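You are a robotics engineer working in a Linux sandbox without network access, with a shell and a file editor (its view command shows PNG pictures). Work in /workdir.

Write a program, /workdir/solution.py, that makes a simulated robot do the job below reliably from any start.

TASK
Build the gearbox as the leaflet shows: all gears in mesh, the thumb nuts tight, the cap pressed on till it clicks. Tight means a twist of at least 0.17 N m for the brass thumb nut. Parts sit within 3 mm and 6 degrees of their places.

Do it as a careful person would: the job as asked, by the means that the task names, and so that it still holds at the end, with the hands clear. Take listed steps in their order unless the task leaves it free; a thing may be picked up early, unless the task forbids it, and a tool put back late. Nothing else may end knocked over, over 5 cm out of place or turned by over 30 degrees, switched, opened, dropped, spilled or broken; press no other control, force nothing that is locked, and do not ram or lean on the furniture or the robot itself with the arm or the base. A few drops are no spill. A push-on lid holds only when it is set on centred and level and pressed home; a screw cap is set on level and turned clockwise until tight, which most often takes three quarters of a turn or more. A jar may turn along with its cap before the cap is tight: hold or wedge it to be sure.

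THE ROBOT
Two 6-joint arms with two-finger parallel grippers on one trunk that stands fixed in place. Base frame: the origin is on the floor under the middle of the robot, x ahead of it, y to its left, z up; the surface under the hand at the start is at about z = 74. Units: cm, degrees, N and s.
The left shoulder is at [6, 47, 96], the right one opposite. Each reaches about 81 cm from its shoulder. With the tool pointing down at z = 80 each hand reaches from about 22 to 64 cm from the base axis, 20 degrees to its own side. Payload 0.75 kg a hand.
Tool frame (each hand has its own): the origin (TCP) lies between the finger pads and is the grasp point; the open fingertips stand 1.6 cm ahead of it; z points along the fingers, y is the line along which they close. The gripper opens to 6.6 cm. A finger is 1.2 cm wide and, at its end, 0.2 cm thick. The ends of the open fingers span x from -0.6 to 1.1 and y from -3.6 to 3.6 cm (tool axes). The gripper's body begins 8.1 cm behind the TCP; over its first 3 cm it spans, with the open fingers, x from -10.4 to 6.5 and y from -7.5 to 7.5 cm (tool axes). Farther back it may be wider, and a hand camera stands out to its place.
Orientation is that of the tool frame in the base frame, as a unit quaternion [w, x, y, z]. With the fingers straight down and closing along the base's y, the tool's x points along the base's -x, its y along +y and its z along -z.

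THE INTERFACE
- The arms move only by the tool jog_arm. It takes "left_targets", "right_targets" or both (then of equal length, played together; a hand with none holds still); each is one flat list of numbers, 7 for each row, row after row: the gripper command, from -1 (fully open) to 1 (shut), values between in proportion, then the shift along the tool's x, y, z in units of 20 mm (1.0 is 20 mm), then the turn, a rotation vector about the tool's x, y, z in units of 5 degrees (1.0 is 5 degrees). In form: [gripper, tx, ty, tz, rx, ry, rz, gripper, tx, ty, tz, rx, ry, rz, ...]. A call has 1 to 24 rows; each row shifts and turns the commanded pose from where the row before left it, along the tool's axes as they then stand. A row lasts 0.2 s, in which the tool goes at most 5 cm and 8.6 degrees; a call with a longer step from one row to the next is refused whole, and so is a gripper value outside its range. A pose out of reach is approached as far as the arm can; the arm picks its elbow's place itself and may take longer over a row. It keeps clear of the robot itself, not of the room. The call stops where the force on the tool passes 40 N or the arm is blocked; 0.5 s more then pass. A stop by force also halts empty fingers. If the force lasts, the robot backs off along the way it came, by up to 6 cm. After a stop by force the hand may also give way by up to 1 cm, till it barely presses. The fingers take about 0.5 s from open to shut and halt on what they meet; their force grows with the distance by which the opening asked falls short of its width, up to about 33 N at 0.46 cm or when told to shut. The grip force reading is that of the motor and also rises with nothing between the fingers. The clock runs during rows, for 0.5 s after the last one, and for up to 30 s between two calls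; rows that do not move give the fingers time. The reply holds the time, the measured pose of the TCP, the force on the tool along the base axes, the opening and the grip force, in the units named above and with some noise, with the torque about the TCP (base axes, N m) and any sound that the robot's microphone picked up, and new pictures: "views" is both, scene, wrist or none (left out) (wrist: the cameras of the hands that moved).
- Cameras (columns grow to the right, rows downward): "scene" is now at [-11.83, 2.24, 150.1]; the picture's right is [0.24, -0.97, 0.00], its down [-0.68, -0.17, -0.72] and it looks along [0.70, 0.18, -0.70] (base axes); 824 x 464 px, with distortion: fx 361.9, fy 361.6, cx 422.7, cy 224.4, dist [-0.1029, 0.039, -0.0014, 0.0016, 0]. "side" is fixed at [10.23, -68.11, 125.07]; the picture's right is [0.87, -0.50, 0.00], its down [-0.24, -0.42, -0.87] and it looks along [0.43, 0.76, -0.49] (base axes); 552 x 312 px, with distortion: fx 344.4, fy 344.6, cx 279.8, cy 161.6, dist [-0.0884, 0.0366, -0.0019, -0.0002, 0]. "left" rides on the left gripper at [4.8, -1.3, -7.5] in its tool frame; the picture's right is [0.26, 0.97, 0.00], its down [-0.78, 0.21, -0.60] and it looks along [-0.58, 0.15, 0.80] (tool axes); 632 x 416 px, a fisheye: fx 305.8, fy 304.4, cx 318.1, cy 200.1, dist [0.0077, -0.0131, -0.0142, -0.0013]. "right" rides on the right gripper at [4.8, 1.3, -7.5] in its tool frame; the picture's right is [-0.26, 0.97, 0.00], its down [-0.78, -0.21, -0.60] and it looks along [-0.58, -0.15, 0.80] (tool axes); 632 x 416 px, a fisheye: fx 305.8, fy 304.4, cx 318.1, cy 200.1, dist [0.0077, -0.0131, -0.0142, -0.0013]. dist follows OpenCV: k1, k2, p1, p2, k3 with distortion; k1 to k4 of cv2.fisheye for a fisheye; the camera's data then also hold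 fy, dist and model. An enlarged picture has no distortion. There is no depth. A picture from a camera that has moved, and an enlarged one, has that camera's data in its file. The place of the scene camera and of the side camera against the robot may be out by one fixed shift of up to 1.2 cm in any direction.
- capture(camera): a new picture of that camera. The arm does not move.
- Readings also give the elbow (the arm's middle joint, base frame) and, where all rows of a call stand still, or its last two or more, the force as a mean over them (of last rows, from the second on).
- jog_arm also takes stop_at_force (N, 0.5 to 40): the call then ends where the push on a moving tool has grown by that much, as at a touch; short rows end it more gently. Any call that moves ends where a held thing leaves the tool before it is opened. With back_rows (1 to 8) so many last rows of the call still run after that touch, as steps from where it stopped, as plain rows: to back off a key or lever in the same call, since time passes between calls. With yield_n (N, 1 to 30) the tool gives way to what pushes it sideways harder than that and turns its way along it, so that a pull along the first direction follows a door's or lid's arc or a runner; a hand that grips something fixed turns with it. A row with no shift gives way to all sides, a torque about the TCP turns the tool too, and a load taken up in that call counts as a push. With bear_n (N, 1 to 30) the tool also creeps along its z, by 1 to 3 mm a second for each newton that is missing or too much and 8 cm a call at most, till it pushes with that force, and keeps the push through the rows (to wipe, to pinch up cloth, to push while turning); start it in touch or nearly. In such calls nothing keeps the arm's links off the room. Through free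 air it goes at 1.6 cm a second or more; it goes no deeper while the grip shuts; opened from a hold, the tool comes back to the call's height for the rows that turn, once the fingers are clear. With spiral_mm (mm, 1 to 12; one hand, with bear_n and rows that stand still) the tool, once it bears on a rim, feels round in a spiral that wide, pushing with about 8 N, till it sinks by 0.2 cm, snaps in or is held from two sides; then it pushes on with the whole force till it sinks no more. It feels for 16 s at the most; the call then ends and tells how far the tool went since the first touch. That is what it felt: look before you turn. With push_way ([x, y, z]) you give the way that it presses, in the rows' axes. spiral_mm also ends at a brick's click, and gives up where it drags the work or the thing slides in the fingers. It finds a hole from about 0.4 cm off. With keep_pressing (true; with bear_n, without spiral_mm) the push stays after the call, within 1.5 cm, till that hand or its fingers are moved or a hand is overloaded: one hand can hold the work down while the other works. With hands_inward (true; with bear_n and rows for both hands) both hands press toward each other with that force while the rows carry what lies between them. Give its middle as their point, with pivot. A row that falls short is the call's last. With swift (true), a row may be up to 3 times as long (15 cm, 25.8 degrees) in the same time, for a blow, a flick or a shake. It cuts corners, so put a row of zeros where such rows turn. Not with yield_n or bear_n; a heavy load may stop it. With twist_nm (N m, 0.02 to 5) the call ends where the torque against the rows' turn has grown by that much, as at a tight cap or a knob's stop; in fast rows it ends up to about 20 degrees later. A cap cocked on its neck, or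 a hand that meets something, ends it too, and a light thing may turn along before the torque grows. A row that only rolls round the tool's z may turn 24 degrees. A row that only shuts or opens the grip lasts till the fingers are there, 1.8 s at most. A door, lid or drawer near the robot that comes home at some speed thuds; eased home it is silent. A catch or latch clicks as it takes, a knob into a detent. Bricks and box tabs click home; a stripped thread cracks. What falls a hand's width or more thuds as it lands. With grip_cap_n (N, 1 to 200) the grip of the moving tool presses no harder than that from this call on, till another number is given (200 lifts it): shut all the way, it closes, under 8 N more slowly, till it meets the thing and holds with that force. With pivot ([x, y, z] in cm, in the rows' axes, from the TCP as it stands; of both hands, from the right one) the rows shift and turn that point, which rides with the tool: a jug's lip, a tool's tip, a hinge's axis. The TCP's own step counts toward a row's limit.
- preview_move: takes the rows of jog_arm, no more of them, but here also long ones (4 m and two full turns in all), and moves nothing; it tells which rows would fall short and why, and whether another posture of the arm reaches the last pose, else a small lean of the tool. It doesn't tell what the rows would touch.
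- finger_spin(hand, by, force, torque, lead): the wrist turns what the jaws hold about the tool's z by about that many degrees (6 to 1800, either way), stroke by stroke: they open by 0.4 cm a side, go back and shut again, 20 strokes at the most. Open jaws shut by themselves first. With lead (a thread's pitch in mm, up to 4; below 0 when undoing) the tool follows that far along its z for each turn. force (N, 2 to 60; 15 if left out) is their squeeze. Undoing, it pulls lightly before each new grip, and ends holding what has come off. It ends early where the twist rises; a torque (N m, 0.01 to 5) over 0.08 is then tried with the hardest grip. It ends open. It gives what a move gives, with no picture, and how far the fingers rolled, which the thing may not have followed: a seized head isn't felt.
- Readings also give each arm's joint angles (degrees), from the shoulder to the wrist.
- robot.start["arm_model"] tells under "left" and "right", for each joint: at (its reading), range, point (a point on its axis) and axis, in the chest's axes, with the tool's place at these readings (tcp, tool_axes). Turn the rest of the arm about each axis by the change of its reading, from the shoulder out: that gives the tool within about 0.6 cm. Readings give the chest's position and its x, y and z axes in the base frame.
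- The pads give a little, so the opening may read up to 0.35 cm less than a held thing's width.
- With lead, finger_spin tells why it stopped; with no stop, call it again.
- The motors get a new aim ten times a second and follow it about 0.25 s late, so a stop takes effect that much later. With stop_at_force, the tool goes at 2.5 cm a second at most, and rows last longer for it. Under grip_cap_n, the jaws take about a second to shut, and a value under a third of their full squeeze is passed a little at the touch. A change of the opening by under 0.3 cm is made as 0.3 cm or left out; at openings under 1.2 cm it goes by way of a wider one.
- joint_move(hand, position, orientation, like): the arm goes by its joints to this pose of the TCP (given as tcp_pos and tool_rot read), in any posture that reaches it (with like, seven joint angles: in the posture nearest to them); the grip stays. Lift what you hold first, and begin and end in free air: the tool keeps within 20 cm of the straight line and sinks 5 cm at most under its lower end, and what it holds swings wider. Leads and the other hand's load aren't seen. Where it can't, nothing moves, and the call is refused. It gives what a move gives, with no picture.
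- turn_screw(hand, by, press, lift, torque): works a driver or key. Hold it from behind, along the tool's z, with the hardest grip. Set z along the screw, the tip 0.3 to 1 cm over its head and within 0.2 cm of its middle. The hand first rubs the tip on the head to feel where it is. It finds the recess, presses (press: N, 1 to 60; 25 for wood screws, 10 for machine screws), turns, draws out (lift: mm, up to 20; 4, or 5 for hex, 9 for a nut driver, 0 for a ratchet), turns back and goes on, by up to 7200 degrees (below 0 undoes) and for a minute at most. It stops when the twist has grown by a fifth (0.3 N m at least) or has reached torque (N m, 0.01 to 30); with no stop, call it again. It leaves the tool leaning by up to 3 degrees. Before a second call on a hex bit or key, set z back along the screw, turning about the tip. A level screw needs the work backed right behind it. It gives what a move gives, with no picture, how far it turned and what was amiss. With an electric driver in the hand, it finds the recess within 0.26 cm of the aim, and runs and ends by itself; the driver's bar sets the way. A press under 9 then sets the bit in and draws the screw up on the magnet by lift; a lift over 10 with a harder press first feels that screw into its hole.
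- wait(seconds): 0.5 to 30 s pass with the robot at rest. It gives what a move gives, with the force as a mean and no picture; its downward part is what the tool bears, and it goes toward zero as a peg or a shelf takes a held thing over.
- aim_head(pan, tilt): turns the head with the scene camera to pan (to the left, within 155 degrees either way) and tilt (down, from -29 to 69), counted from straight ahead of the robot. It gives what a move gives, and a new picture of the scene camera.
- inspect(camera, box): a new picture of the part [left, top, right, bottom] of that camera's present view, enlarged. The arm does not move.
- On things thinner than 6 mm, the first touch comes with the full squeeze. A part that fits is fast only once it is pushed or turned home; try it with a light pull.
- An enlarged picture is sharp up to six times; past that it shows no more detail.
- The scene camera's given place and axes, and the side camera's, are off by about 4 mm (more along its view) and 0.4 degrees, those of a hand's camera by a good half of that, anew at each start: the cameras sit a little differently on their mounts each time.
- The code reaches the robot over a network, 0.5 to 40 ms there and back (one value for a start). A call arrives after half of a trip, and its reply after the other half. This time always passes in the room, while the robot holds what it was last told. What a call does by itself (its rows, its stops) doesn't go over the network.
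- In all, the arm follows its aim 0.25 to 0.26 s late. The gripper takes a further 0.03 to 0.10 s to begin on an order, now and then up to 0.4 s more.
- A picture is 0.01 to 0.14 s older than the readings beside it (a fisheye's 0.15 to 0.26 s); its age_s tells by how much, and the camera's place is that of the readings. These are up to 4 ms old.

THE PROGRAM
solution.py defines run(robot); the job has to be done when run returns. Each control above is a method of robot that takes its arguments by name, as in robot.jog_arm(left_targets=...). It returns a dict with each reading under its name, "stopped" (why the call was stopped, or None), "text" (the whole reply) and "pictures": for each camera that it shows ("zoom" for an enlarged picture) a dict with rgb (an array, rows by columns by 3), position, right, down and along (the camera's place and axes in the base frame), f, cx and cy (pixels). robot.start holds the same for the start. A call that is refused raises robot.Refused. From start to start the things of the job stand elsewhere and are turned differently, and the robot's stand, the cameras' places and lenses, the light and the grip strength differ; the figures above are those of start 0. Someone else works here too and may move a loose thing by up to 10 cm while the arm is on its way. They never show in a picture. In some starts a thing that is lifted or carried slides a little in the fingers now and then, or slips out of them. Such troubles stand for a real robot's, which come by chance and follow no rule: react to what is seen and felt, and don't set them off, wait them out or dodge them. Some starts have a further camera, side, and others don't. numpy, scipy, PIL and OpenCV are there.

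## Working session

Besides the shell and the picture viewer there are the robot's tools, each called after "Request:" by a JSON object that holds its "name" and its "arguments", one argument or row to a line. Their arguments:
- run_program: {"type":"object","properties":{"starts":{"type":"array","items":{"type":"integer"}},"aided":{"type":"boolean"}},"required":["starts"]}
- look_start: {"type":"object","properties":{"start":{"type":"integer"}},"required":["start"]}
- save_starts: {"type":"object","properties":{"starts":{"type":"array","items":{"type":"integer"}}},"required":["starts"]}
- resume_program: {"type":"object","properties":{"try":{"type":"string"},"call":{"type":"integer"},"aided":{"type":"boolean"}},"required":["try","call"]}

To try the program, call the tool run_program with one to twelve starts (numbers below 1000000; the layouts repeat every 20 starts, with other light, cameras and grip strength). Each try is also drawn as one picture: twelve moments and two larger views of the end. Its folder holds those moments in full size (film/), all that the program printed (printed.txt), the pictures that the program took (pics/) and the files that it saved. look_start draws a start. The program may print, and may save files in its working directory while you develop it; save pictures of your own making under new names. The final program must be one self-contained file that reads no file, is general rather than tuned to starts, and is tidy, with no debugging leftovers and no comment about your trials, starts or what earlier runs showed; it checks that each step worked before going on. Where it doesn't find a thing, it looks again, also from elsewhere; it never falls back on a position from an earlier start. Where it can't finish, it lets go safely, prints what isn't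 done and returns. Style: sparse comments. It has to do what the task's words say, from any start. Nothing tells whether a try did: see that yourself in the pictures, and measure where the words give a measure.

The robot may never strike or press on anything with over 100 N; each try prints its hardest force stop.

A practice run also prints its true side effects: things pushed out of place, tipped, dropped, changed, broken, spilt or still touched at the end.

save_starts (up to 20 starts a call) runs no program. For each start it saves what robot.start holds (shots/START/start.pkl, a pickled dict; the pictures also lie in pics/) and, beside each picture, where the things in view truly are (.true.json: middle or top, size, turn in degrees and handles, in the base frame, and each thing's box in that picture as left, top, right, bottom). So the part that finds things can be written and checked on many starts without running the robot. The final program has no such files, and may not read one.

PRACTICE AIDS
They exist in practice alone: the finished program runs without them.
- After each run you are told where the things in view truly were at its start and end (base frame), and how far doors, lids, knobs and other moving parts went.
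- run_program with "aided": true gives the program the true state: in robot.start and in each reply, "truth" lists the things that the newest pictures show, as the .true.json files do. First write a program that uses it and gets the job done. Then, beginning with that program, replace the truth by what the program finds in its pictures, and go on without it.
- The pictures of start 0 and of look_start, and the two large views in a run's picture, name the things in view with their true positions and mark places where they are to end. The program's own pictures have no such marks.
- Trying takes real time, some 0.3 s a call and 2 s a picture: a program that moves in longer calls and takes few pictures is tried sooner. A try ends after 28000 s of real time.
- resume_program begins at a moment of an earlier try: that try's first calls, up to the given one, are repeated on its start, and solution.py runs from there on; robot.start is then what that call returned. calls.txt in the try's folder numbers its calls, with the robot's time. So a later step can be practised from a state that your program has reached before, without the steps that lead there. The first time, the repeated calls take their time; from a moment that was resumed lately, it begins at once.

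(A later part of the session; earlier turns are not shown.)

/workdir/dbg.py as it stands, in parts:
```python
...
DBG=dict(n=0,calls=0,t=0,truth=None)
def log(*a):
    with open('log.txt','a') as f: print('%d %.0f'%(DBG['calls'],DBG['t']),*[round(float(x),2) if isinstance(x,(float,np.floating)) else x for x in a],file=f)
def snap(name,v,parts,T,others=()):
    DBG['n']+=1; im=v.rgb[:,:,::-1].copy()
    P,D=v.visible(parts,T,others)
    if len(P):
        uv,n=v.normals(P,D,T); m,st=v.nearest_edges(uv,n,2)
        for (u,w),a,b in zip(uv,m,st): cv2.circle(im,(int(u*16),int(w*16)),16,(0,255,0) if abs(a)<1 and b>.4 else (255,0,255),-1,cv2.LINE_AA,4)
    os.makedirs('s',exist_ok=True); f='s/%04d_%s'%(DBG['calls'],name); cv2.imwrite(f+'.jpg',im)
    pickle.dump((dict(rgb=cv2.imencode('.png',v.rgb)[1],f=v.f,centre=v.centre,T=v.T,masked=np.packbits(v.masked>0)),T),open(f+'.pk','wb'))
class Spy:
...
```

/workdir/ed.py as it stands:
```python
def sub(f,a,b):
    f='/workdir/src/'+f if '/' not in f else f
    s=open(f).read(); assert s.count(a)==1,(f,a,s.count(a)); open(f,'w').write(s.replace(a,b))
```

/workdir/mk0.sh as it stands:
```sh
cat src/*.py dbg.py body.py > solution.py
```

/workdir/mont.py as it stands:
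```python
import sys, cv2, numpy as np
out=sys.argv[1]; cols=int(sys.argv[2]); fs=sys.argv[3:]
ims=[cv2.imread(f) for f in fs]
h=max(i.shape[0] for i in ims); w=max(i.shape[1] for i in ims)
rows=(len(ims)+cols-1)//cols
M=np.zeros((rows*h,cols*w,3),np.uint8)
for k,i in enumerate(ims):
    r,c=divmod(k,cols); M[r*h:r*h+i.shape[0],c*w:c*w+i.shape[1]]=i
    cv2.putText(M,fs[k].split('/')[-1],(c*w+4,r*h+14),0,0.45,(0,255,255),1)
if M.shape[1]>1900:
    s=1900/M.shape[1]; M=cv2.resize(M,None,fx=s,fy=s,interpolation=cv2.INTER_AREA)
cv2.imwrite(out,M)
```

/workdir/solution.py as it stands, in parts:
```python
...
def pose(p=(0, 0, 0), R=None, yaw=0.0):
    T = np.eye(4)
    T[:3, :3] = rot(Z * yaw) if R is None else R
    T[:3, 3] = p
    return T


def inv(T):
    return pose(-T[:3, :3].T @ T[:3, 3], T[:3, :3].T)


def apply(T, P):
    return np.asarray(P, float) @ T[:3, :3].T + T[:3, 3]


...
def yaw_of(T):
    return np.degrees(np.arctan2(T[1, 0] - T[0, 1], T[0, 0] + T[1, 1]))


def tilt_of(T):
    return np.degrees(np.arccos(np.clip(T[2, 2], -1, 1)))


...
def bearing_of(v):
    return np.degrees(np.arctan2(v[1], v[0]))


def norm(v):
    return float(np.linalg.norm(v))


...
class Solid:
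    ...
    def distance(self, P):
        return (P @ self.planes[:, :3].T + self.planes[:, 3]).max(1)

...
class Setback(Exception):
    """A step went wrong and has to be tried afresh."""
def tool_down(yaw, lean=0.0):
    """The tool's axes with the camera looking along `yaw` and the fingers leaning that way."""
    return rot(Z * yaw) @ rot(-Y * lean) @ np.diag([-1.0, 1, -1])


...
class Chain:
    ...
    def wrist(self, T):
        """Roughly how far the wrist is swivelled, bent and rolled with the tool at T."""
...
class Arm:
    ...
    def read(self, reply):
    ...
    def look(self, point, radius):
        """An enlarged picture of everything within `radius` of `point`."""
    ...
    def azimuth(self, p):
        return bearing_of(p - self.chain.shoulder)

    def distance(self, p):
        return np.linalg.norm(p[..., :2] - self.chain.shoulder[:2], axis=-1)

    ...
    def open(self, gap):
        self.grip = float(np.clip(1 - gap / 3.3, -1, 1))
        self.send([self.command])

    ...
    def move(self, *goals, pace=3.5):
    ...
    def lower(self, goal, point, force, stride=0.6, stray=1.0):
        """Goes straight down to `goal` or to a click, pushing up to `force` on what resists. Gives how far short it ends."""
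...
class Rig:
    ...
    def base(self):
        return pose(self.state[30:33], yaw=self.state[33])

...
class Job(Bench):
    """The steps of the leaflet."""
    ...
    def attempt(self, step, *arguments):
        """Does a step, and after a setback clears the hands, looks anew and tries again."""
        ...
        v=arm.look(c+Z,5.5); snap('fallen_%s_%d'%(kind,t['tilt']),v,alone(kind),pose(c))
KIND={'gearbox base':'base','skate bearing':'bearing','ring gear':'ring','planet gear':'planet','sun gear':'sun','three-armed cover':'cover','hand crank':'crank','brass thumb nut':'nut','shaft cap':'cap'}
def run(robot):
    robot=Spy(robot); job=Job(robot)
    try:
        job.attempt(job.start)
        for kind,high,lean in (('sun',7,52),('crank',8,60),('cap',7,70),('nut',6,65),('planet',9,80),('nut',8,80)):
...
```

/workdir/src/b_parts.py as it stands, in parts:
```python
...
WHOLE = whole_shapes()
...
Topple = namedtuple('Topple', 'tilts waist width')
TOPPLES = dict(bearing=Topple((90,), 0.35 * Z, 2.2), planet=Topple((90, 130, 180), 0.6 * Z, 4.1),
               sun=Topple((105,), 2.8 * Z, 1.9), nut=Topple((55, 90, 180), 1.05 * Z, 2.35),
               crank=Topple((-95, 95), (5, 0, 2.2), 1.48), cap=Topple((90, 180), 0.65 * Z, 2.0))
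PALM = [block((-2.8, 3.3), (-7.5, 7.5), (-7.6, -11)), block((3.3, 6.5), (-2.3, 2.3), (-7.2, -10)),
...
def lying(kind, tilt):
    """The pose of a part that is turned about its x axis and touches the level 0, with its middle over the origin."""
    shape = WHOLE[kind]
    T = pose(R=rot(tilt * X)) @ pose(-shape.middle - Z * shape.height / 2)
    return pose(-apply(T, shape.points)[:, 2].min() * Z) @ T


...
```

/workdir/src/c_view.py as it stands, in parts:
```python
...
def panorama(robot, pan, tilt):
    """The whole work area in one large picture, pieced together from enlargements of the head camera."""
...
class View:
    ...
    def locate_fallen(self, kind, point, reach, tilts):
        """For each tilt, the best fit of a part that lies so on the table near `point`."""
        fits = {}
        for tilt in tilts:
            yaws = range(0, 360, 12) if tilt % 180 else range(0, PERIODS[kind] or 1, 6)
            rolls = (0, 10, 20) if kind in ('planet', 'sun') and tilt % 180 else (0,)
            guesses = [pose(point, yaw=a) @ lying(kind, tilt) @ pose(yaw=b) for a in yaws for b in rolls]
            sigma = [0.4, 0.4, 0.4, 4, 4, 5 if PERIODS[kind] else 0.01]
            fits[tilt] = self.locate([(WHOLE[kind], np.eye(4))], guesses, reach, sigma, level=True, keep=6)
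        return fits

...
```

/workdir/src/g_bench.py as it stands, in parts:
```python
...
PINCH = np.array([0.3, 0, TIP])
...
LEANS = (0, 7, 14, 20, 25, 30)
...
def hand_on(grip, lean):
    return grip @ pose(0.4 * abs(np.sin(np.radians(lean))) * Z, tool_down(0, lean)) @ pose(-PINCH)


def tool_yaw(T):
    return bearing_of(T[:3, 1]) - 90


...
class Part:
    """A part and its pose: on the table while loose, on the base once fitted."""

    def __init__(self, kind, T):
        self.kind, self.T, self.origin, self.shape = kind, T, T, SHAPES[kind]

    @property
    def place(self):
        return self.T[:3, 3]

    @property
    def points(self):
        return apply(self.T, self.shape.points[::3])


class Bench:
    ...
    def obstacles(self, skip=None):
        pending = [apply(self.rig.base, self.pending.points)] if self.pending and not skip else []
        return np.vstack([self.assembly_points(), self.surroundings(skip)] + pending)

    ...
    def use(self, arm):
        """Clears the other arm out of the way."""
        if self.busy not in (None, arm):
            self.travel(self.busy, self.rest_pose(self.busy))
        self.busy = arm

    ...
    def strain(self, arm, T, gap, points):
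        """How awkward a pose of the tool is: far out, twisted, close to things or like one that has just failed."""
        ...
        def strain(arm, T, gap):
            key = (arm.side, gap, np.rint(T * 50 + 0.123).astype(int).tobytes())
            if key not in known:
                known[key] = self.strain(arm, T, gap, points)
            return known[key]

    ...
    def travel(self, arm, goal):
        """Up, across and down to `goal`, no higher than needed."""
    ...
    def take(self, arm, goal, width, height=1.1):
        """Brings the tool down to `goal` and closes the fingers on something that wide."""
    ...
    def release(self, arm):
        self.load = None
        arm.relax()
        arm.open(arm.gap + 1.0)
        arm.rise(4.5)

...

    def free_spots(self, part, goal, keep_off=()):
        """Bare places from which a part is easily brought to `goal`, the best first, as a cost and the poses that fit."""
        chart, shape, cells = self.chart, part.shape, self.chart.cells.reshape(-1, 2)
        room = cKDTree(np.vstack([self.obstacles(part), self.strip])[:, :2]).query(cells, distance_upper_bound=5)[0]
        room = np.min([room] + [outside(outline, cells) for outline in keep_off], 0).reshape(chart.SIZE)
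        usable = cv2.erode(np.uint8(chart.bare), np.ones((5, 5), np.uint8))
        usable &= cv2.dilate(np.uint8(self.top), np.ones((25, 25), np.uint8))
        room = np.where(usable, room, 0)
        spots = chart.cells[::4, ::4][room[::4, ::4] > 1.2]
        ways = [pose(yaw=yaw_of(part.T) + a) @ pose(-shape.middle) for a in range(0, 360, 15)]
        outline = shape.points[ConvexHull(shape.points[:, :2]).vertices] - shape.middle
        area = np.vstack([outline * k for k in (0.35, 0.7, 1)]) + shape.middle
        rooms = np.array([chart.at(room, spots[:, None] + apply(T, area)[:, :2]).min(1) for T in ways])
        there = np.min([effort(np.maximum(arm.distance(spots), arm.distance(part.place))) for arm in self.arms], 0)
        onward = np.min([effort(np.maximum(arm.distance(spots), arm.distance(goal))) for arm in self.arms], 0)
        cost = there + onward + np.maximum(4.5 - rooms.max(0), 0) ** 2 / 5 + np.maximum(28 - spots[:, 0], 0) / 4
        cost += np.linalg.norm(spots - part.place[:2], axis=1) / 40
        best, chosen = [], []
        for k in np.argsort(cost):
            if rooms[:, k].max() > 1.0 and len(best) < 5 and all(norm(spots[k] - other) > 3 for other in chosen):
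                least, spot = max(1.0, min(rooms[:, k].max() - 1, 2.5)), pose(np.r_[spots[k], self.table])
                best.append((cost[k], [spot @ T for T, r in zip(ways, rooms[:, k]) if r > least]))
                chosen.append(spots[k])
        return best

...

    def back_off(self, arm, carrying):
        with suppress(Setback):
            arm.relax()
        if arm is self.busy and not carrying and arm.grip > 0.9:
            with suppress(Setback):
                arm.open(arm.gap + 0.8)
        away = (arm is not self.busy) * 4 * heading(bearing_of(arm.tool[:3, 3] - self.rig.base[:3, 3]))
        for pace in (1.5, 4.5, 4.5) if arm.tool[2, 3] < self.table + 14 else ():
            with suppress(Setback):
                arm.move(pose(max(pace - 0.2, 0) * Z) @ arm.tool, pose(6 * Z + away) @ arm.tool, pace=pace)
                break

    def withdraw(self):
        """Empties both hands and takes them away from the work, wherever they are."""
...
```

```bash
cd /workdir && grep -h -E "SHORT" runs/054_*/log.txt | cut -c1-420 | head -5; grep -h -E "SHORT" runs/04[0-3]_*/log.txt | cut -c1-420 | head; grep -v " line " runs/054_start110/log.txt | sed -n '/^1[3-7][0-9] /p' | cut -c1-200 | head -40; python3 mont.py v/a.png 4 runs/054_start110/film/*.png 2>/dev/null; ls runs/054_start110/film
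```

```text
62 76   SHORT ["left hand out of reach, approached as far as the arm can: row 8 (row 8: the arm can't take that pose from this posture; short by 0.3 cm and 5.0 degrees)"]
97 124   SHORT ["left hand out of reach, approached as far as the arm can: row 3 (row 3: the arm can't take that pose from this posture; short by 2.9 cm and 7.0 degrees)"]
117 163   SHORT ['right hand out of reach, approached as far as the arm can: row 17 (row 17: joint 4 at its end (1 is at the shoulder); short by 1.8 cm and 3.0 degrees)']
120 168   SHORT ['right hand out of reach, approached as far as the arm can: row 13 (row 13: joint 4 at its end (1 is at the shoulder); short by 3.4 cm and 3.0 degrees)']
139 195   SHORT ['right hand out of reach, approached as far as the arm can: row 22 (row 22: joint 4 at its end (1 is at the shoulder); short by 0.8 cm and 3.0 degrees)']
1181 1455   SHORT ["right hand out of reach, approached as far as the arm can: row 17 (row 17: the arm would meet the robot's body; short by 0.4 cm and 0.0 degrees)"]
1218 1522   SHORT ["right hand out of reach, approached as far as the arm can: row 1 (row 1: the arm would meet the robot's body; short by 1.3 cm and 0.0 degrees)"]
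1253 1584   SHORT ["right hand out of reach, approached as far as the arm can: row 1 (row 1: the arm would meet the robot's body; short by 1.0 cm and 0.0 degrees)"]
130 155  travel left [35.42  8.91 77.99] level 78.0
133 159  hand cap 0.72 1.86 [-0.05  0.   -0.01  0.06 -0.22  0.  ]
134 160    lower 0.0 [-4.28  2.09 21.56] [3.8, -5.6, 0.6]
135 161    lower 0.0 [ 1.34 -3.82 20.78] [-4.7, 5.9, 3.2]
136 162    lower 3.0 [-4.46  4.21 11.95] [3.4, -5.5, 1.3]
137 163    lower 3.0 [-0.38 -1.31  8.1 ] [-7.4, 10.0, 2.2]
138 164    lower 3.0 [-1.85  0.59  1.81] [-0.2, -0.6, 6.3]
139 164    lower 3.0 [ 0.51 -1.65  1.81] [-8.0, 9.1, 5.5]
140 165    lower 6.0 [ 0.86 -2.03  1.53] [9.8, -12.5, 10.4]
143 169  travel left [ 20.  40. 105.] level 80.4
145 174 PICK nut [ 45.62 -28.69  74.09] cost 0.0 right lean 0.0 stretch 43.95 46.38
145 174  travel right [ 45.88 -28.54  80.44] level 80.4
148 179  spot nut 0.06 [ 1.36 -0.14  0.   -0.   -0.   -0.  ]
148 179 SETBACK the nut is not where it was
151 182  travel right [ 20. -40. 105.] level 85.6
153 186 PICK planet [32.27 25.09 74.09] cost 0.0 left lean 0.0 stretch 34.7 37.38
153 186  travel left [32.5  24.89 81.54] level 81.5
156 191  spot planet 0.7 [ 0.09 -0.09  0.05  0.01  0.04  0.03]
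163 196  dip [-1.04 -0.34  0.18]
164 198  gap 2.08 [-1.63  0.01 -0.28]
165 198  travel left [35.72 27.83 84.05] level 91.5
168 206   TEXT ['heard: thud, thud, thud']
169 207  travel left [ 20.  40. 105.] level 91.4
170 211   SHORT ['left hand out of reach, approached as far as the arm can: row 18 (row 18: joint 4 at its end (1 is at the shoulder); short by 0.8 cm and 4.0 degrees)']
170 211 SETBACK the arm fell short
172 217 PICK nut [ 45.62 -28.69  74.09] cost 0.0 right lean 0.0 stretch 43.95 46.38
172 217  travel right [ 45.88 -28.54  80.44] level 80.4
175 222  spot nut 0.08 [-0.08 -0.18  0.    0.01  0.    0.  ]
175 222 SETBACK the nut is not where it was
178 225  travel right [ 20. -40. 105.] level 85.6
00_0s.png
01_22s.png
02_42s.png
03_63s.png
04_79s.png
05_100s.png
06_114s.png
07_134s.png
08_160s.png
09_190s.png
10_229s.png
11_233s.png
```

```bash
cd /workdir && python3 - <<'E'
from ed import sub
sub('b_parts.py',"nut=Topple((55, 90, 180)","nut=Topple((52, 90, 180)")
sub('b_parts.py',"crank=Topple((-95, 95)","crank=Topple((-90, 90)")
sub('c_view.py','''            rolls = (0, 10, 20) if kind in ('planet', 'sun') and tilt % 180 else (0,)
''','''            rolls = dict(planet=(0, 10, 20), sun=(0, 10, 20), crank=[-tilt / 14]).get(kind, [0]) if tilt % 180 else [0]
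''')
sub('g_bench.py','''def tool_yaw(T):''','''def hand_across(point, yaw, lean):
    """The tool's pose for holding a fallen part with the fingertips a little past `point`."""
    return pose(point, tool_down(yaw, lean)) @ pose(0.45 * Z - PINCH)


def tool_yaw(T):''')
sub('g_bench.py','''    def free_spots(self, part, goal, keep_off=()):''','''    def free_spots(self, part, goal, keep_off=(), count=5):''')
sub('g_bench.py',"len(best) < 5 and","len(best) < count and")
sub('g_bench.py','''    def back_off(self, arm, carrying):''','''    def see_fallen(self, arm, part, tilts, reach):
        """Measures how a part lies and gives its tilt."""
        middle = np.r_[part.middle[:2], self.table]
        view = arm.look(middle + Z, 5.5)
        fits = view.locate_fallen(part.kind, middle, reach, tilts)
        tilt = max(fits, key=lambda tilt: fits[tilt].support)
        log(' fallen', part.kind, {t: round(f.support, 2) for t, f in fits.items()}, fits[tilt].T[:3, 3], tilt_of(fits[tilt].T))  #dbg
        truth_near(part.kind, middle); snap('fallen_' + part.kind, view, [(WHOLE[part.kind], np.eye(4))], fits[tilt].T)  #dbg
        if fits[tilt].support < 0.33:
            raise Setback(f'the {part.kind} is not where it was')
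        part.T = fits[tilt].T
        return tilt

    def inspect(self, part):
        """Brings a hand over a part that may have toppled and gives its tilt."""
        over, points = np.r_[part.middle[:2], self.table + 8.5], self.obstacles()
        options = []
        for arm, turn, lean in product(self.arms, (0, 40, -40), LEANS):
            T = hand_on(pose(over, yaw=arm.azimuth(over) + turn), lean)
            options.append((self.strain(arm, T, 5, points) + (lean / 20) ** 2 + (arm is not self.busy), arm, T))
        cost, arm, T = min(options, key=cheapest)
        if cost > 30:
            raise Setback(f'the {part.kind} is out of reach')
        self.use(arm)
        arm.grip = -0.5
        self.travel(arm, T)
        return self.see_fallen(arm, part, (0,) + TOPPLES[part.kind].tilts, 3)

    def waist(self, kind, T):
        point = apply(T, TOPPLES[kind].waist)
        return np.r_[point[:2], max(point[2], self.table + 0.75)]

    def plan_turn(self, part, tilt, wanted):
        """How to take a part with the hand leaning one way and to set it down leaning the other."""
        kind, points, gap = part.kind, self.obstacles(part), TOPPLES[part.kind].width + 1.3
        yaws = [bearing_of(part.T[:3, 2]) + 90 * np.sign(tilt)] if tilt % 180 else range(0, 360, 30)
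        yaws = [yaw_of(part.T)] if kind == 'crank' and not tilt else yaws  #dbg
        level = Part(kind, pose(part.middle))
        targets = [(cost, T) for cost, ways in self.free_spots(part, self.rig.base[:3, 3], count=12) for T in ways[::2]]
        options = []
        for arm, side in product(self.arms, (90, -90)):
            sense = np.sign((wanted - tilt) * side)
            takes = [(self.strain(arm, hand_across(self.waist(kind, part.T), yaw + side, lean), gap, points), yaw + side, lean)
                     for yaw in yaws for lean in range(-35, 46, 10)]
            for last in (45, 35, 25) if sense > 0 else (-35, -25, -15):
                left = {lean: tilt + np.sign(side) * (last - lean) for _, _, lean in takes}
                first, yaw, lean = min([(c + abs(left[lean] - wanted) / 4, y, lean) for c, y, lean in takes], key=cheapest)
                for cost, T in targets if first < np.inf else []:
                    rest = pose(apply(T, part.shape.middle), T[:3, :3]) @ lying(kind, left[lean])
                    there = self.waist(kind, rest), yaw_of(T) + side
                    cost += first + self.strain(arm, hand_across(*there, last), gap, points)
                    if abs(left[lean] - wanted) > 40 and cost < np.inf:
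                        cost += min(self.strain(arm, hand_across(*there, 5 - 40 * sense), gap, points), 8)
                    options.append((cost, arm, yaw, lean, hand_across(*there, last), rest))
        return min(options, key=cheapest, default=[np.inf] * 6)

    def turn_over(self, part, tilt, wanted=0):
        cost, arm, yaw, lean, goal, rest = self.plan_turn(part, tilt, wanted)
        if cost > 70:
            raise Setback(f'the {part.kind} cannot be set upright')
        log('TURN', part.kind, tilt, 'cost', cost, arm.side, 'yaw', yaw, 'lean', lean, 'to', tilt_of(rest), rest[:3, 3], arm.chain.wrist(hand_across(self.waist(part.kind, part.T), yaw, lean)), arm.chain.wrist(goal))  #dbg
        kind, width = part.kind, TOPPLES[part.kind].width
        self.use(arm)
        arm.grip = 1 - (width + 1.8) / 3.3
        self.travel(arm, hand_across(self.waist(kind, part.T) + 4.5 * Z, yaw, lean))
        self.see_fallen(arm, part, [tilt], 1.2)
        self.take(arm, hand_across(self.waist(kind, part.T), yaw, lean), width, 1.9)
        arm.held, self.load, above = inv(arm.tool) @ part.T, part, self.waist(kind, part.T) + 5 * Z
        try:
            arm.move(hand_across(above, yaw, lean), hand_across(above, yaw, np.clip(lean, 0, 15)), pace=1.5)
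            self.travel(arm, pose(2.5 * Z) @ goal)
            arm.lower(pose(-0.1 * Z) @ goal, PINCH, 3, 0.6, np.inf)
        finally:
            part.T = arm.tool @ arm.held
            self.release(arm)

    def set_upright(self, part):
        for _ in range(7):
            tilt = self.inspect(part)
            if not tilt:
                part.T = pose(part.place, yaw=yaw_of(part.T))
                return
            self.turn_over(part, tilt)
        raise Setback(f'the {part.kind} does not stand')

    def back_off(self, arm, carrying):''')
sub('g_bench.py',"        level = Part(kind, pose(part.middle))\n","")
sub('g_bench.py','''    @property
    def points(self):
        return apply(self.T, self.shape.points[::3])
''','''    @property
    def middle(self):
        return apply(self.T, self.shape.middle + Z * self.shape.height / 2)

    @property
    def points(self):
        return apply(self.T, self.shape.points[::3])
''')
s=open('dbg.py').read()
s+='''KIND={'gearbox base':'base','skate bearing':'bearing','ring gear':'ring','planet gear':'planet','sun gear':'sun','three-armed cover':'cover','hand crank':'crank','brass thumb nut':'nut','shaft cap':'cap'}
def truth_near(kind,p):
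    for t in DBG['truth'] or []:
        if KIND.get(t['name'])==kind and norm(np.array(t['centre'][:2])-p[:2])<6: log('  TRUE',t['name'],t['centre'],t['yaw'],'tilt',t['tilt'])
'''
open('dbg.py','w').write(s)
E
cat > body.py <<'E'
_run=run
def pano(job,name):
    job.use(None); v=panorama(job.robot,0,55); v.T=job.head_error@v.T; job.robot.capture(camera='scene')
    pickle.dump((dict(rgb=cv2.imencode('.png',v.rgb)[1],f=v.f,centre=v.centre,T=v.T,masked=np.packbits(v.masked>0)),(job.table,DBG['truth'])),open('pano_%s.pk'%name,'wb'))
def run(robot):
    robot=Spy(robot); job=Job(robot)
    try:
        job.attempt(job.start)
        start=int(os.getcwd().split('start')[-1]) if 'start' in os.getcwd() else 0
        for n,(kind,wanted) in enumerate((('sun',[85]),('crank',[85]),('cap',[85,170]),('nut',[85,170]),('planet',[85]),('nut',[50]))):
            try:
                part=min([p for p in job.loose if p.kind==kind],key=lambda p:min(a.distance(p.place) for a in job.arms))
                log('=====',kind,wanted)
                for w in wanted:
                    tilt=job.inspect(part)
                    job.turn_over(part,tilt,w)
                job.inspect(part); pano(job,'%d_%s'%(n,kind))
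                log('----- right')
                job.set_upright(part); log('UPRIGHT')
            except Setback as e: log('SETBACK',e); job.withdraw()
        job.withdraw()
    except Exception:
        import traceback; log('CRASH',traceback.format_exc()); print('CRASH',traceback.format_exc()[-300:])
E
sh mk0.sh; python3 -m py_compile solution.py
```

```text
(no output)
```

Request:
{"name": "run_program", "arguments": {
  "starts": [102,105],
  "aided": true
}}

```text
start 102: the program ran to its end; ended at 567 s after 431 calls; force stops 0; side effects: none; picture: runs/055_start102/film.png
truly, at the start (base frame, cm): gearbox base middle [50.5, 3.9, 76.9], turned -90.0 degrees; skate bearing middle [29.7, -7.0, 75.5], turned -91.0 degrees; skate bearing middle [29.7, -12.4, 75.5], turned -91.0 degrees; skate bearing middle [29.6, -17.8, 75.5], turned -91.0 degrees; skate bearing middle [29.5, -23.2, 75.5], turned -91.0 degrees; ring gear middle [52.6, 22.8, 74.6], turned -77.0 degrees; planet gear middle [35.9, 27.5, 75.1], turned -89.0 degrees; planet gear middle [31.9, 13.0, 75.1], turned -108.0 degrees; planet gear middle [37.6, 5.2, 75.1], turned -151.0 degrees; sun gear middle [39.5, 20.3, 77.6], turned -107.0 degrees; three-armed cover middle [49.5, -16.6, 75.1], turned 175.0 degrees; hand crank middle [38.8, -3.1, 75.7], turned -74.0 degrees; brass thumb nut middle [39.7, -11.5, 74.8], turned -20.0 degrees; brass thumb nut middle [60.7, -23.6, 74.8], turned 109.0 degrees; brass thumb nut middle [38.2, -23.0, 74.8], turned -137.0 degrees; shaft cap middle [61.5, -15.0, 74.7], turned 53.0 degrees
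truly, at the end (base frame, cm):

start 105: the program ran to its end; ended at 542 s after 416 calls; force stops 0; side effects: none; picture: runs/055_start105/film.png
truly, at the start (base frame, cm): gearbox base middle [46.5, 4.8, 76.9], turned -79.0 degrees; skate bearing middle [28.3, 2.7, 75.5], turned -100.0 degrees; skate bearing middle [27.3, -2.6, 75.5], turned -100.0 degrees; skate bearing middle [26.4, -7.9, 75.5], turned -100.0 degrees; skate bearing middle [25.4, -13.2, 75.5], turned -100.0 degrees; ring gear middle [49.1, 29.8, 74.6], turned 5.0 degrees; planet gear middle [27.0, 32.9, 75.1], turned -46.0 degrees; planet gear middle [26.5, 25.7, 75.1], turned -102.0 degrees; planet gear middle [26.7, 18.5, 75.1], turned -90.0 degrees; sun gear middle [35.4, 31.1, 77.6], turned 40.0 degrees; three-armed cover middle [43.0, -15.1, 75.1], turned 26.0 degrees; hand crank middle [34.3, 17.7, 75.7], turned -92.0 degrees; brass thumb nut middle [52.5, 18.7, 74.8], turned -65.0 degrees; brass thumb nut middle [28.8, 9.0, 74.8], turned 90.0 degrees; brass thumb nut middle [34.0, 10.5, 74.8], turned -117.0 degrees; shaft cap middle [54.3, -9.7, 74.7], turned 152.0 degrees
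truly, at the end (base frame, cm): gearbox base middle [46.5, 4.8, 76.9], turned -79.0 degrees; skate bearing middle [28.3, 2.7, 75.5], turned -100.0 degrees; skate bearing middle [27.3, -2.6, 75.5], turned -100.0 degrees; skate bearing middle [26.4, -7.9, 75.5], turned -100.0 degrees; skate bearing middle [25.4, -13.2, 75.5], turned -100.0 degrees; ring gear middle [49.1, 29.8, 74.6], turned 5.0 degrees; planet gear middle [42.8, 15.6, 75.1], turned 38.0 degrees; planet gear middle [26.5, 25.7, 75.1], turned -102.0 degrees; planet gear middle [26.7, 18.5, 75.1], turned -90.0 degrees; sun gear middle [36.7, 25.9, 75.4], turned -46.0 degrees; three-armed cover middle [43.0, -15.1, 75.1], turned 26.0 degrees; hand crank middle [38.9, 16.4, 75.7], turned -69.0 degrees; brass thumb nut middle [52.5, 18.7, 74.8], turned -65.0 degrees; brass thumb nut middle [36.0, 35.3, 74.8], turned 95.0 degrees; brass thumb nut middle [34.0, 10.5, 74.8], turned -117.0 degrees; shaft cap middle [35.5, -4.4, 74.7], turned 102.0 degrees
```

```bash
cd /workdir; ls runs | tail -5; grep -E "=====|-----|fallen|TRUE|TURN|SETBACK|UPRIGHT| gap" runs/055_start10*/log.txt | cut -c1-220 | head -150
```

```text
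054_start102
054_start105
054_start110
055_start102
055_start105
runs/055_start102/log.txt:48 53 ===== sun [85]
runs/055_start102/log.txt:51 63  fallen sun {0: np.float64(0.72), 105: np.float64(0.1)} [39.17 20.64 74.1 ] 0.13
runs/055_start102/log.txt:51 63   TRUE sun gear [39.5, 20.3, 77.6] -107.0 tilt 0
runs/055_start102/log.txt:51 63 TURN sun 0 cost 4.04 left yaw 360 lean -35 to 80.0 [37.43 13.56 76.11] [16.7  89.46 25.2 ] [ 43.48  74.19 132.41]
runs/055_start102/log.txt:54 68  fallen sun {0: np.float64(0.72)} [39.2  20.62 74.14] 0.34
runs/055_start102/log.txt:54 68   TRUE sun gear [39.5, 20.3, 77.6] -107.0 tilt 0
runs/055_start102/log.txt:63 76  gap 1.76 [-0.08  1.47 -0.21]
runs/055_start102/log.txt:76 99  fallen sun {0: np.float64(0.07), 105: np.float64(0.22)} [35.74 14.05 76.5 ] 104.27
runs/055_start102/log.txt:76 99   TRUE sun gear [39.1, 15.6, 75.4] 143.0 tilt 105
runs/055_start102/log.txt:76 99 SETBACK the sun is not where it was
runs/055_start102/log.txt:81 107 ===== crank [85]
runs/055_start102/log.txt:84 112  fallen crank {0: np.float64(0.55), -90: np.float64(0.2), 90: np.float64(0.18)} [38.   -0.51 74.17] 0.5
runs/055_start102/log.txt:84 112   TRUE hand crank [38.8, -3.1, 75.7] -74.0 tilt 0
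runs/055_start102/log.txt:84 112 TURN crank 0 cost 13.53 right yaw 17.78 lean -5 to 50.0 [37.15 -5.57 75.08] [ 2.81 71.77 31.26] [ 50.    65.58 129.45]
runs/055_start102/log.txt:87 117  fallen crank {0: np.float64(0.55)} [37.99 -0.54 74.17] 0.55
runs/055_start102/log.txt:87 117   TRUE hand crank [38.8, -3.1, 75.7] -74.0 tilt 0
runs/055_start102/log.txt:96 125  gap 1.36 [-1.93 -2.35 -2.06]
runs/055_start102/log.txt:110 146  fallen crank {0: np.float64(0.24), -90: np.float64(0.36), 90: np.float64(0.44)} [36.69 -5.23 75.45] 92.37
runs/055_start102/log.txt:110 146   TRUE hand crank [34.3, -6.8, 75.1] -119.0 tilt 89
runs/055_start102/log.txt:119 151 ----- right
runs/055_start102/log.txt:122 156  fallen crank {0: np.float64(0.2), -90: np.float64(0.24), 90: np.float64(0.67)} [36.67 -5.19 75.37] 89.22
runs/055_start102/log.txt:122 156   TRUE hand crank [34.3, -6.8, 75.1] -119.0 tilt 89
runs/055_start102/log.txt:122 156 TURN crank 90 cost 8.31 left yaw 331.68 lean 35 to 20.0 [29.48  1.76 74.53] [41.61 36.85 73.73] [42.61 55.59 78.41]
runs/055_start102/log.txt:126 166  fallen crank {90: np.float64(0.63)} [36.73 -5.25 75.46] 88.56
runs/055_start102/log.txt:126 166   TRUE hand crank [34.3, -6.8, 75.1] -119.0 tilt 89
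runs/055_start102/log.txt:130 170  gap 1.35 [-0.6  -1.39  0.41]
runs/055_start102/log.txt:141 188  fallen crank {0: np.float64(0.71), -90: np.float64(0.26), 90: np.float64(0.22)} [29.6   2.36 74.2 ] 0.18
runs/055_start102/log.txt:141 188   TRUE hand crank [31.4, 0.6, 75.7] -41.0 tilt 0
runs/055_start102/log.txt:141 188 UPRIGHT
runs/055_start102/log.txt:141 188 ===== cap [85, 170]
runs/055_start102/log.txt:145 198  fallen cap {0: np.float64(0.83), 90: np.float64(0.34), 180: np.float64(0.7)} [ 61.42 -14.58  74.02] 0.48
runs/055_start102/log.txt:145 198   TRUE shaft cap [61.5, -15.0, 74.7] 53.0 tilt 0
runs/055_start102/log.txt:145 198 TURN cap 0 cost 8.97 right yaw 60 lean 45 to 80.0 [35.4  -5.66 75.07] [62.15 29.3  87.47] [34.14 74.56 56.5 ]
runs/055_start102/log.txt:148 202  fallen cap {0: np.float64(0.82)} [ 61.38 -14.47  74.  ] 0.22
runs/055_start102/log.txt:148 202   TRUE shaft cap [61.5, -15.0, 74.7] 53.0 tilt 0
runs/055_start102/log.txt:157 209  gap 1.89 [-1.14 -0.46 -0.19]
runs/055_start102/log.txt:172 234  fallen cap {0: np.float64(0.38), 90: np.float64(0.73), 180: np.float64(0.29)} [36.71 -6.53 75.13] 90.18
runs/055_start102/log.txt:172 234   TRUE shaft cap [36.4, -6.7, 75.0] 60.0 tilt 90
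runs/055_start102/log.txt:172 234 TURN cap 90 cost 3.66 right yaw 330.44 lean -35 to 170.0 [35.94 -5.9  75.45] [33.88 75.02 56.04] [ 58.33  55.61 123.11]
runs/055_start102/log.txt:175 240  fallen cap {90: np.float64(0.56)} [35.68 -5.96 75.06] 89.7
runs/055_start102/log.txt:175 240   TRUE shaft cap [36.4, -6.7, 75.0] 60.0 tilt 90
runs/055_start102/log.txt:184 247  gap 1.91 [-0.71 -1.05 -0.63]
runs/055_start102/log.txt:199 271  fallen cap {0: np.float64(0.8), 90: np.float64(0.25), 180: np.float64(0.66)} [36.   -5.95 74.07] 0.26
runs/055_start102/log.txt:199 271   TRUE shaft cap [36.1, -6.4, 74.7] 125.0 tilt 0
runs/055_start102/log.txt:208 276 ----- right
runs/055_start102/log.txt:211 281  fallen cap {0: np.float64(0.8), 90: np.float64(0.27), 180: np.float64(0.66)} [35.99 -5.93 74.07] 0.24
runs/055_start102/log.txt:211 281   TRUE shaft cap [36.1, -6.4, 74.7] 125.0 tilt 0
runs/055_start102/log.txt:211 281 UPRIGHT
runs/055_start102/log.txt:211 281 ===== nut [85, 170]
runs/055_start102/log.txt:214 284  fallen nut {0: np.float64(0.54), 52: np.float64(0.31), 90: np.float64(0.29), 180: np.float64(0.28)} [ 38.13 -22.58  74.14] 0.36
runs/055_start102/log.txt:214 284   TRUE brass thumb nut [38.2, -23.0, 74.8] -137.0 tilt 0
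runs/055_start102/log.txt:214 284 TURN nut 0 cost 6.38 right yaw -60 lean 45 to 80.0 [27.61  8.68 75.11] [ 42.18  70.71 141.64] [43.65 47.6  89.45]
runs/055_start102/log.txt:218 294  fallen nut {0: np.float64(0.54)} [ 38.15 -22.49  74.1 ] 0.13
runs/055_start102/log.txt:218 294   TRUE brass thumb nut [38.2, -23.0, 74.8] -137.0 tilt 0
runs/055_start102/log.txt:227 301  gap 2.23 [-0.99 -0.63 -0.2 ]
runs/055_start102/log.txt:241 324  fallen nut {0: np.float64(0.18), 52: np.float64(0.26), 90: np.float64(0.53), 180: np.float64(0.22)} [27.82  8.74 75.35] 90.0
runs/055_start102/log.txt:241 324   TRUE brass thumb nut [28.4, 7.6, 75.2] -151.0 tilt 90
runs/055_start102/log.txt:241 324 TURN nut 90 cost 9.65 left yaw -61.32 lean 15 to 140.0 [30.01 21.51 75.98] [ 0.67 26.01  1.69] [18.82 75.11 22.94]
runs/055_start102/log.txt:245 335  fallen nut {90: np.float64(0.54)} [27.78  8.62 75.33] 90.09
runs/055_start102/log.txt:245 335   TRUE brass thumb nut [28.4, 7.6, 75.2] -151.0 tilt 90
runs/055_start102/log.txt:248 338  gap 2.26 [ 1.4  -1.19  1.26]
runs/055_start102/log.txt:261 355  fallen nut {0: np.float64(0.33), 52: np.float64(0.3), 90: np.float64(0.26), 180: np.float64(0.42)} [30.01 20.28 75.64] 179.15
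runs/055_start102/log.txt:261 355   TRUE brass thumb nut [30.2, 20.7, 75.4] 171.0 tilt 142
runs/055_start102/log.txt:270 360 ----- right
runs/055_start102/log.txt:273 364  fallen nut {0: np.float64(0.31), 52: np.float64(0.29), 90: np.float64(0.25), 180: np.float64(0.43)} [30.03 20.27 75.77] 178.63
runs/055_start102/log.txt:273 364   TRUE brass thumb nut [30.2, 20.7, 75.4] 171.0 tilt 142
runs/055_start102/log.txt:273 364 TURN nut 180 cost 28.5 left yaw -90 lean -35 to 100.0 [33.4  20.49 75.47] [18.04 75.96 22.22] [ 52.21  60.03 142.86]
runs/055_start102/log.txt:276 370  fallen nut {180: np.float64(0.44)} [30.03 20.22 75.74] 179.48
runs/055_start102/log.txt:276 370   TRUE brass thumb nut [30.2, 20.7, 75.4] 171.0 tilt 142
runs/055_start102/log.txt:285 378  gap 2.28 [ 1.03 -0.87  1.  ]
runs/055_start102/log.txt:300 402  fallen nut {0: np.float64(0.18), 52: np.float64(0.23), 90: np.float64(0.53), 180: np.float64(0.22)} [33.33 20.91 75.23] 90.07
runs/055_start102/log.txt:300 402   TRUE brass thumb nut [34.2, 21.1, 75.2] -50.0 tilt 90
runs/055_start102/log.txt:300 402 TURN nut 90 cost 5.55 left yaw 219.91 lean 45 to 10.0 [30.13 21.95 74.22] [ 41.93  69.05 144.8 ] [11.15 78.86 13.84]
runs/055_start102/log.txt:304 411  fallen nut {90: np.float64(0.48)} [33.43 20.97 75.32] 90.45
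runs/055_start102/log.txt:304 411   TRUE brass thumb nut [34.2, 21.1, 75.2] -50.0 tilt 90
runs/055_start102/log.txt:313 419  gap 2.23 [0.21 1.03 0.48]
runs/055_start102/log.txt:328 442  fallen nut {0: np.float64(0.56), 52: np.float64(0.3), 90: np.float64(0.25), 180: np.float64(0.24)} [30.08 22.08 74.14] 0.14
runs/055_start102/log.txt:328 442   TRUE brass thumb nut [30.4, 21.8, 74.8] 53.0 tilt 0
runs/055_start102/log.txt:328 442 UPRIGHT
runs/055_start102/log.txt:328 442 ===== planet [85]
runs/055_start102/log.txt:331 445  fallen planet {0: np.float64(0.76), 90: np.float64(0.24), 130: np.float64(0.24), 180: np.float64(0.31)} [35.57 27.87 74.07] 0.2
runs/055_start102/log.txt:331 445   TRUE planet gear [35.9, 27.5, 75.1] -89.0 tilt 0
runs/055_start102/log.txt:331 445 TURN planet 0 cost 4.19 left yaw 60 lean 45 to 80.0 [40.01 29.55 76.11] [ 45.59  63.65 147.95] [ 0.81 89.8   1.16]
runs/055_start102/log.txt:335 455  fallen planet {0: np.float64(0.65)} [35.55 27.84 74.04] 0.39
runs/055_start102/log.txt:335 455   TRUE planet gear [35.9, 27.5, 75.1] -89.0 tilt 0
runs/055_start102/log.txt:343 462  gap 4.04 [0.04 0.7  0.48]
runs/055_start102/log.txt:356 481  fallen planet {0: np.float64(0.13), 90: np.float64(0.21), 130: np.float64(0.16), 180: np.float64(0.14)} [43.52 27.2  76.19] 90.37
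runs/055_start102/log.txt:356 481   TRUE planet gear [41.1, 28.7, 76.2] -125.0 tilt 85
runs/055_start102/log.txt:356 481 SETBACK the planet is not where it was
runs/055_start102/log.txt:361 489 ===== nut [50]
runs/055_start102/log.txt:364 493  fallen nut {0: np.float64(0.57), 52: np.float64(0.29), 90: np.float64(0.24), 180: np.float64(0.24)} [30.07 22.08 74.12] 0.18
runs/055_start102/log.txt:364 493   TRUE brass thumb nut [30.4, 21.8, 74.8] 53.0 tilt 0
runs/055_start102/log.txt:364 493 TURN nut 0 cost 2.1 left yaw 0 lean 15 to 50.0 [29.47 22.31 74.66] [30.14 24.25 79.77] [ 6.87 81.03  8.71]
runs/055_start102/log.txt:367 498  fallen nut {0: np.float64(0.61)} [30.03 22.06 74.12] 0.87
runs/055_start102/log.txt:367 498   TRUE brass thumb nut [30.4, 21.8, 74.8] 53.0 tilt 0
runs/055_start102/log.txt:376 505  gap 2.28 [-0.13  0.85 -0.03]
runs/055_start102/log.txt:389 521  fallen nut {0: np.float64(0.21), 52: np.float64(0.52), 90: np.float64(0.31), 180: np.float64(0.24)} [29.4  22.27 74.7 ] 50.81
runs/055_start102/log.txt:389 521   TRUE brass thumb nut [30.4, 21.8, 74.8] 53.0 tilt 0
runs/055_start102/log.txt:398 526 ----- right
runs/055_start102/log.txt:401 530  fallen nut {0: np.float64(0.25), 52: np.float64(0.52), 90: np.float64(0.32), 180: np.float64(0.23)} [29.37 22.26 74.69] 50.81
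runs/055_start102/log.txt:401 530   TRUE brass thumb nut [30.4, 21.8, 74.8] 53.0 tilt 0
runs/055_start102/log.txt:401 530 TURN nut 52 cost 3.04 left yaw -38.32 lean -25 to 2.0 [30.02 22.02 74.12] [ 2.9  69.35  4.8 ] [ 37.56  43.26 128.87]
runs/055_start102/log.txt:404 534  fallen nut {52: np.float64(0.53)} [29.4  22.24 74.67] 50.62
runs/055_start102/log.txt:404 534   TRUE brass thumb nut [30.4, 21.8, 74.8] 53.0 tilt 0
runs/055_start102/log.txt:413 541  gap 2.26 [-1.37  1.64 -1.01]
runs/055_start102/log.txt:426 560  fallen nut {0: np.float64(0.56), 52: np.float64(0.32), 90: np.float64(0.26), 180: np.float64(0.25)} [29.99 21.96 74.13] 0.49
runs/055_start102/log.txt:426 560   TRUE brass thumb nut [30.4, 21.8, 74.8] 53.0 tilt 0
runs/055_start102/log.txt:426 560 UPRIGHT
runs/055_start105/log.txt:48 54 ===== sun [85]
runs/055_start105/log.txt:51 64  fallen sun {0: np.float64(0.76), 105: np.float64(0.14)} [35.27 30.78 74.23] 0.55
runs/055_start105/log.txt:51 64   TRUE sun gear [35.4, 31.1, 77.6] 40.0 tilt 0
runs/055_start105/log.txt:51 64 TURN sun 0 cost 3.4 left yaw 330 lean -35 to 80.0 [34.27 23.74 76.24] [ 0.43 81.85  0.55] [ 37.52  73.88 145.86]
runs/055_start105/log.txt:54 68  fallen sun {0: np.float64(0.76)} [35.27 30.71 74.21] 0.48
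runs/055_start105/log.txt:54 68   TRUE sun gear [35.4, 31.1, 77.6] 40.0 tilt 0
runs/055_start105/log.txt:62 75  gap 1.76 [-1.41  0.17 -1.21]
runs/055_start105/log.txt:75 97  fallen sun {0: np.float64(0.1), 105: np.float64(0.37)} [33.77 23.23 76.6 ] 103.62
runs/055_start105/log.txt:75 97   TRUE sun gear [36.7, 25.9, 75.4] -46.0 tilt 105
runs/055_start105/log.txt:84 102 ----- right
runs/055_start105/log.txt:87 106  fallen sun {0: np.float64(0.13), 105: np.float64(0.28)} [33.94 23.17 76.58] 104.76
runs/055_start105/log.txt:87 106   TRUE sun gear [36.7, 25.9, 75.4] -46.0 tilt 105
runs/055_start105/log.txt:87 106 SETBACK the sun is not where it was
runs/055_start105/log.txt:92 114 ===== crank [85]
runs/055_start105/log.txt:95 118  fallen crank {0: np.float64(0.33), -90: np.float64(0.13), 90: np.float64(0.15)} [37.78 18.05 74.25] 0.39
runs/055_start105/log.txt:95 118   TRUE hand crank [38.9, 16.4, 75.7] -69.0 tilt 0
runs/055_start105/log.txt:95 118 TURN crank 0 cost 3.22 left yaw 264.56 lean -35 to 80.0 [39.46 15.27 75.49] [20.84 79.55 28.29] [ 31.7   86.47 144.14]
runs/055_start105/log.txt:98 124  fallen crank {0: np.float64(0.14)} [37.16 17.46 74.27] 1.79
runs/055_start105/log.txt:98 124   TRUE hand crank [38.9, 16.4, 75.7] -69.0 tilt 0
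runs/055_start105/log.txt:98 124 SETBACK the crank is not where it was
runs/055_start105/log.txt:103 132 ===== cap [85, 170]
runs/055_start105/log.txt:106 138  fallen cap {0: np.float64(0.83), 90: np.float64(0.26), 180: np.float64(0.7)} [ 53.94 -10.06  74.14] 0.21
runs/055_start105/log.txt:106 138   TRUE shaft cap [54.3, -9.7, 74.7] 152.0 tilt 0
runs/055_start105/log.txt:106 138 TURN cap 0 cost 5.29 right yaw 90 lean 45 to 80.0 [34.4  -4.66 75.2 ] [ 57.52  49.51 102.32] [34.65 73.76 57.55]
runs/055_start105/log.txt:109 142  fallen cap {0: np.float64(0.85)} [ 53.93 -10.04  74.13] 0.38
runs/055_start105/log.txt:109 142   TRUE shaft cap [54.3, -9.7, 74.7] 152.0 tilt 0
runs/055_start105/log.txt:117 149  gap 1.93 [-1.29 -1.25 -0.58]
runs/055_start105/log.txt:132 173  fallen cap {0: np.float64(0.2), 90: np.float64(0.77), 180: np.float64(0.21)} [35.01 -6.3  75.27] 90.07
runs/055_start105/log.txt:132 173   TRUE shaft cap [34.9, -5.7, 75.0] 58.0 tilt 90
runs/055_start105/log.txt:132 173 TURN cap 90 cost 2.59 right yaw 328.02 lean -35 to 170.0 [35.12 -5.   75.58] [35.64 70.71 56.8 ] [ 65.47  48.14 122.76]
runs/055_start105/log.txt:135 179  fallen cap {90: np.float64(0.57)} [34.   -5.69 75.24] 89.72
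runs/055_start105/log.txt:135 179   TRUE shaft cap [34.9, -5.7, 75.0] 58.0 tilt 90
runs/055_start105/log.txt:138 182  gap 1.88 [-0.83  0.24 -2.5 ]
runs/055_start105/log.txt:152 202  fallen cap {0: np.float64(0.78), 90: np.float64(0.23), 180: np.float64(0.67)} [35.2  -4.73 74.25] 0.2
runs/055_start105/log.txt:152 202   TRUE shaft cap [35.5, -4.4, 74.7] 102.0 tilt 0
runs/055_start105/log.txt:161 208 ----- right
runs/055_start105/log.txt:164 213  fallen cap {0: np.float64(0.8), 90: np.float64(0.26), 180: np.float64(0.68)} [35.17 -4.71 74.24] 0.22
runs/055_start105/log.txt:164 213   TRUE shaft cap [35.5, -4.4, 74.7] 102.0 tilt 0
runs/055_start105/log.txt:164 213 UPRIGHT
runs/055_start105/log.txt:164 213 ===== nut [85, 170]
runs/055_start105/log.txt:168 222  fallen nut {0: np.float64(0.55), 52: np.float64(0.31), 90: np.float64(0.26), 180: np.float64(0.29)} [28.47  8.55 74.27] 0.73
runs/055_start105/log.txt:168 222   TRUE brass thumb nut [28.8, 9.0, 74.8] 90.0 tilt 0
```

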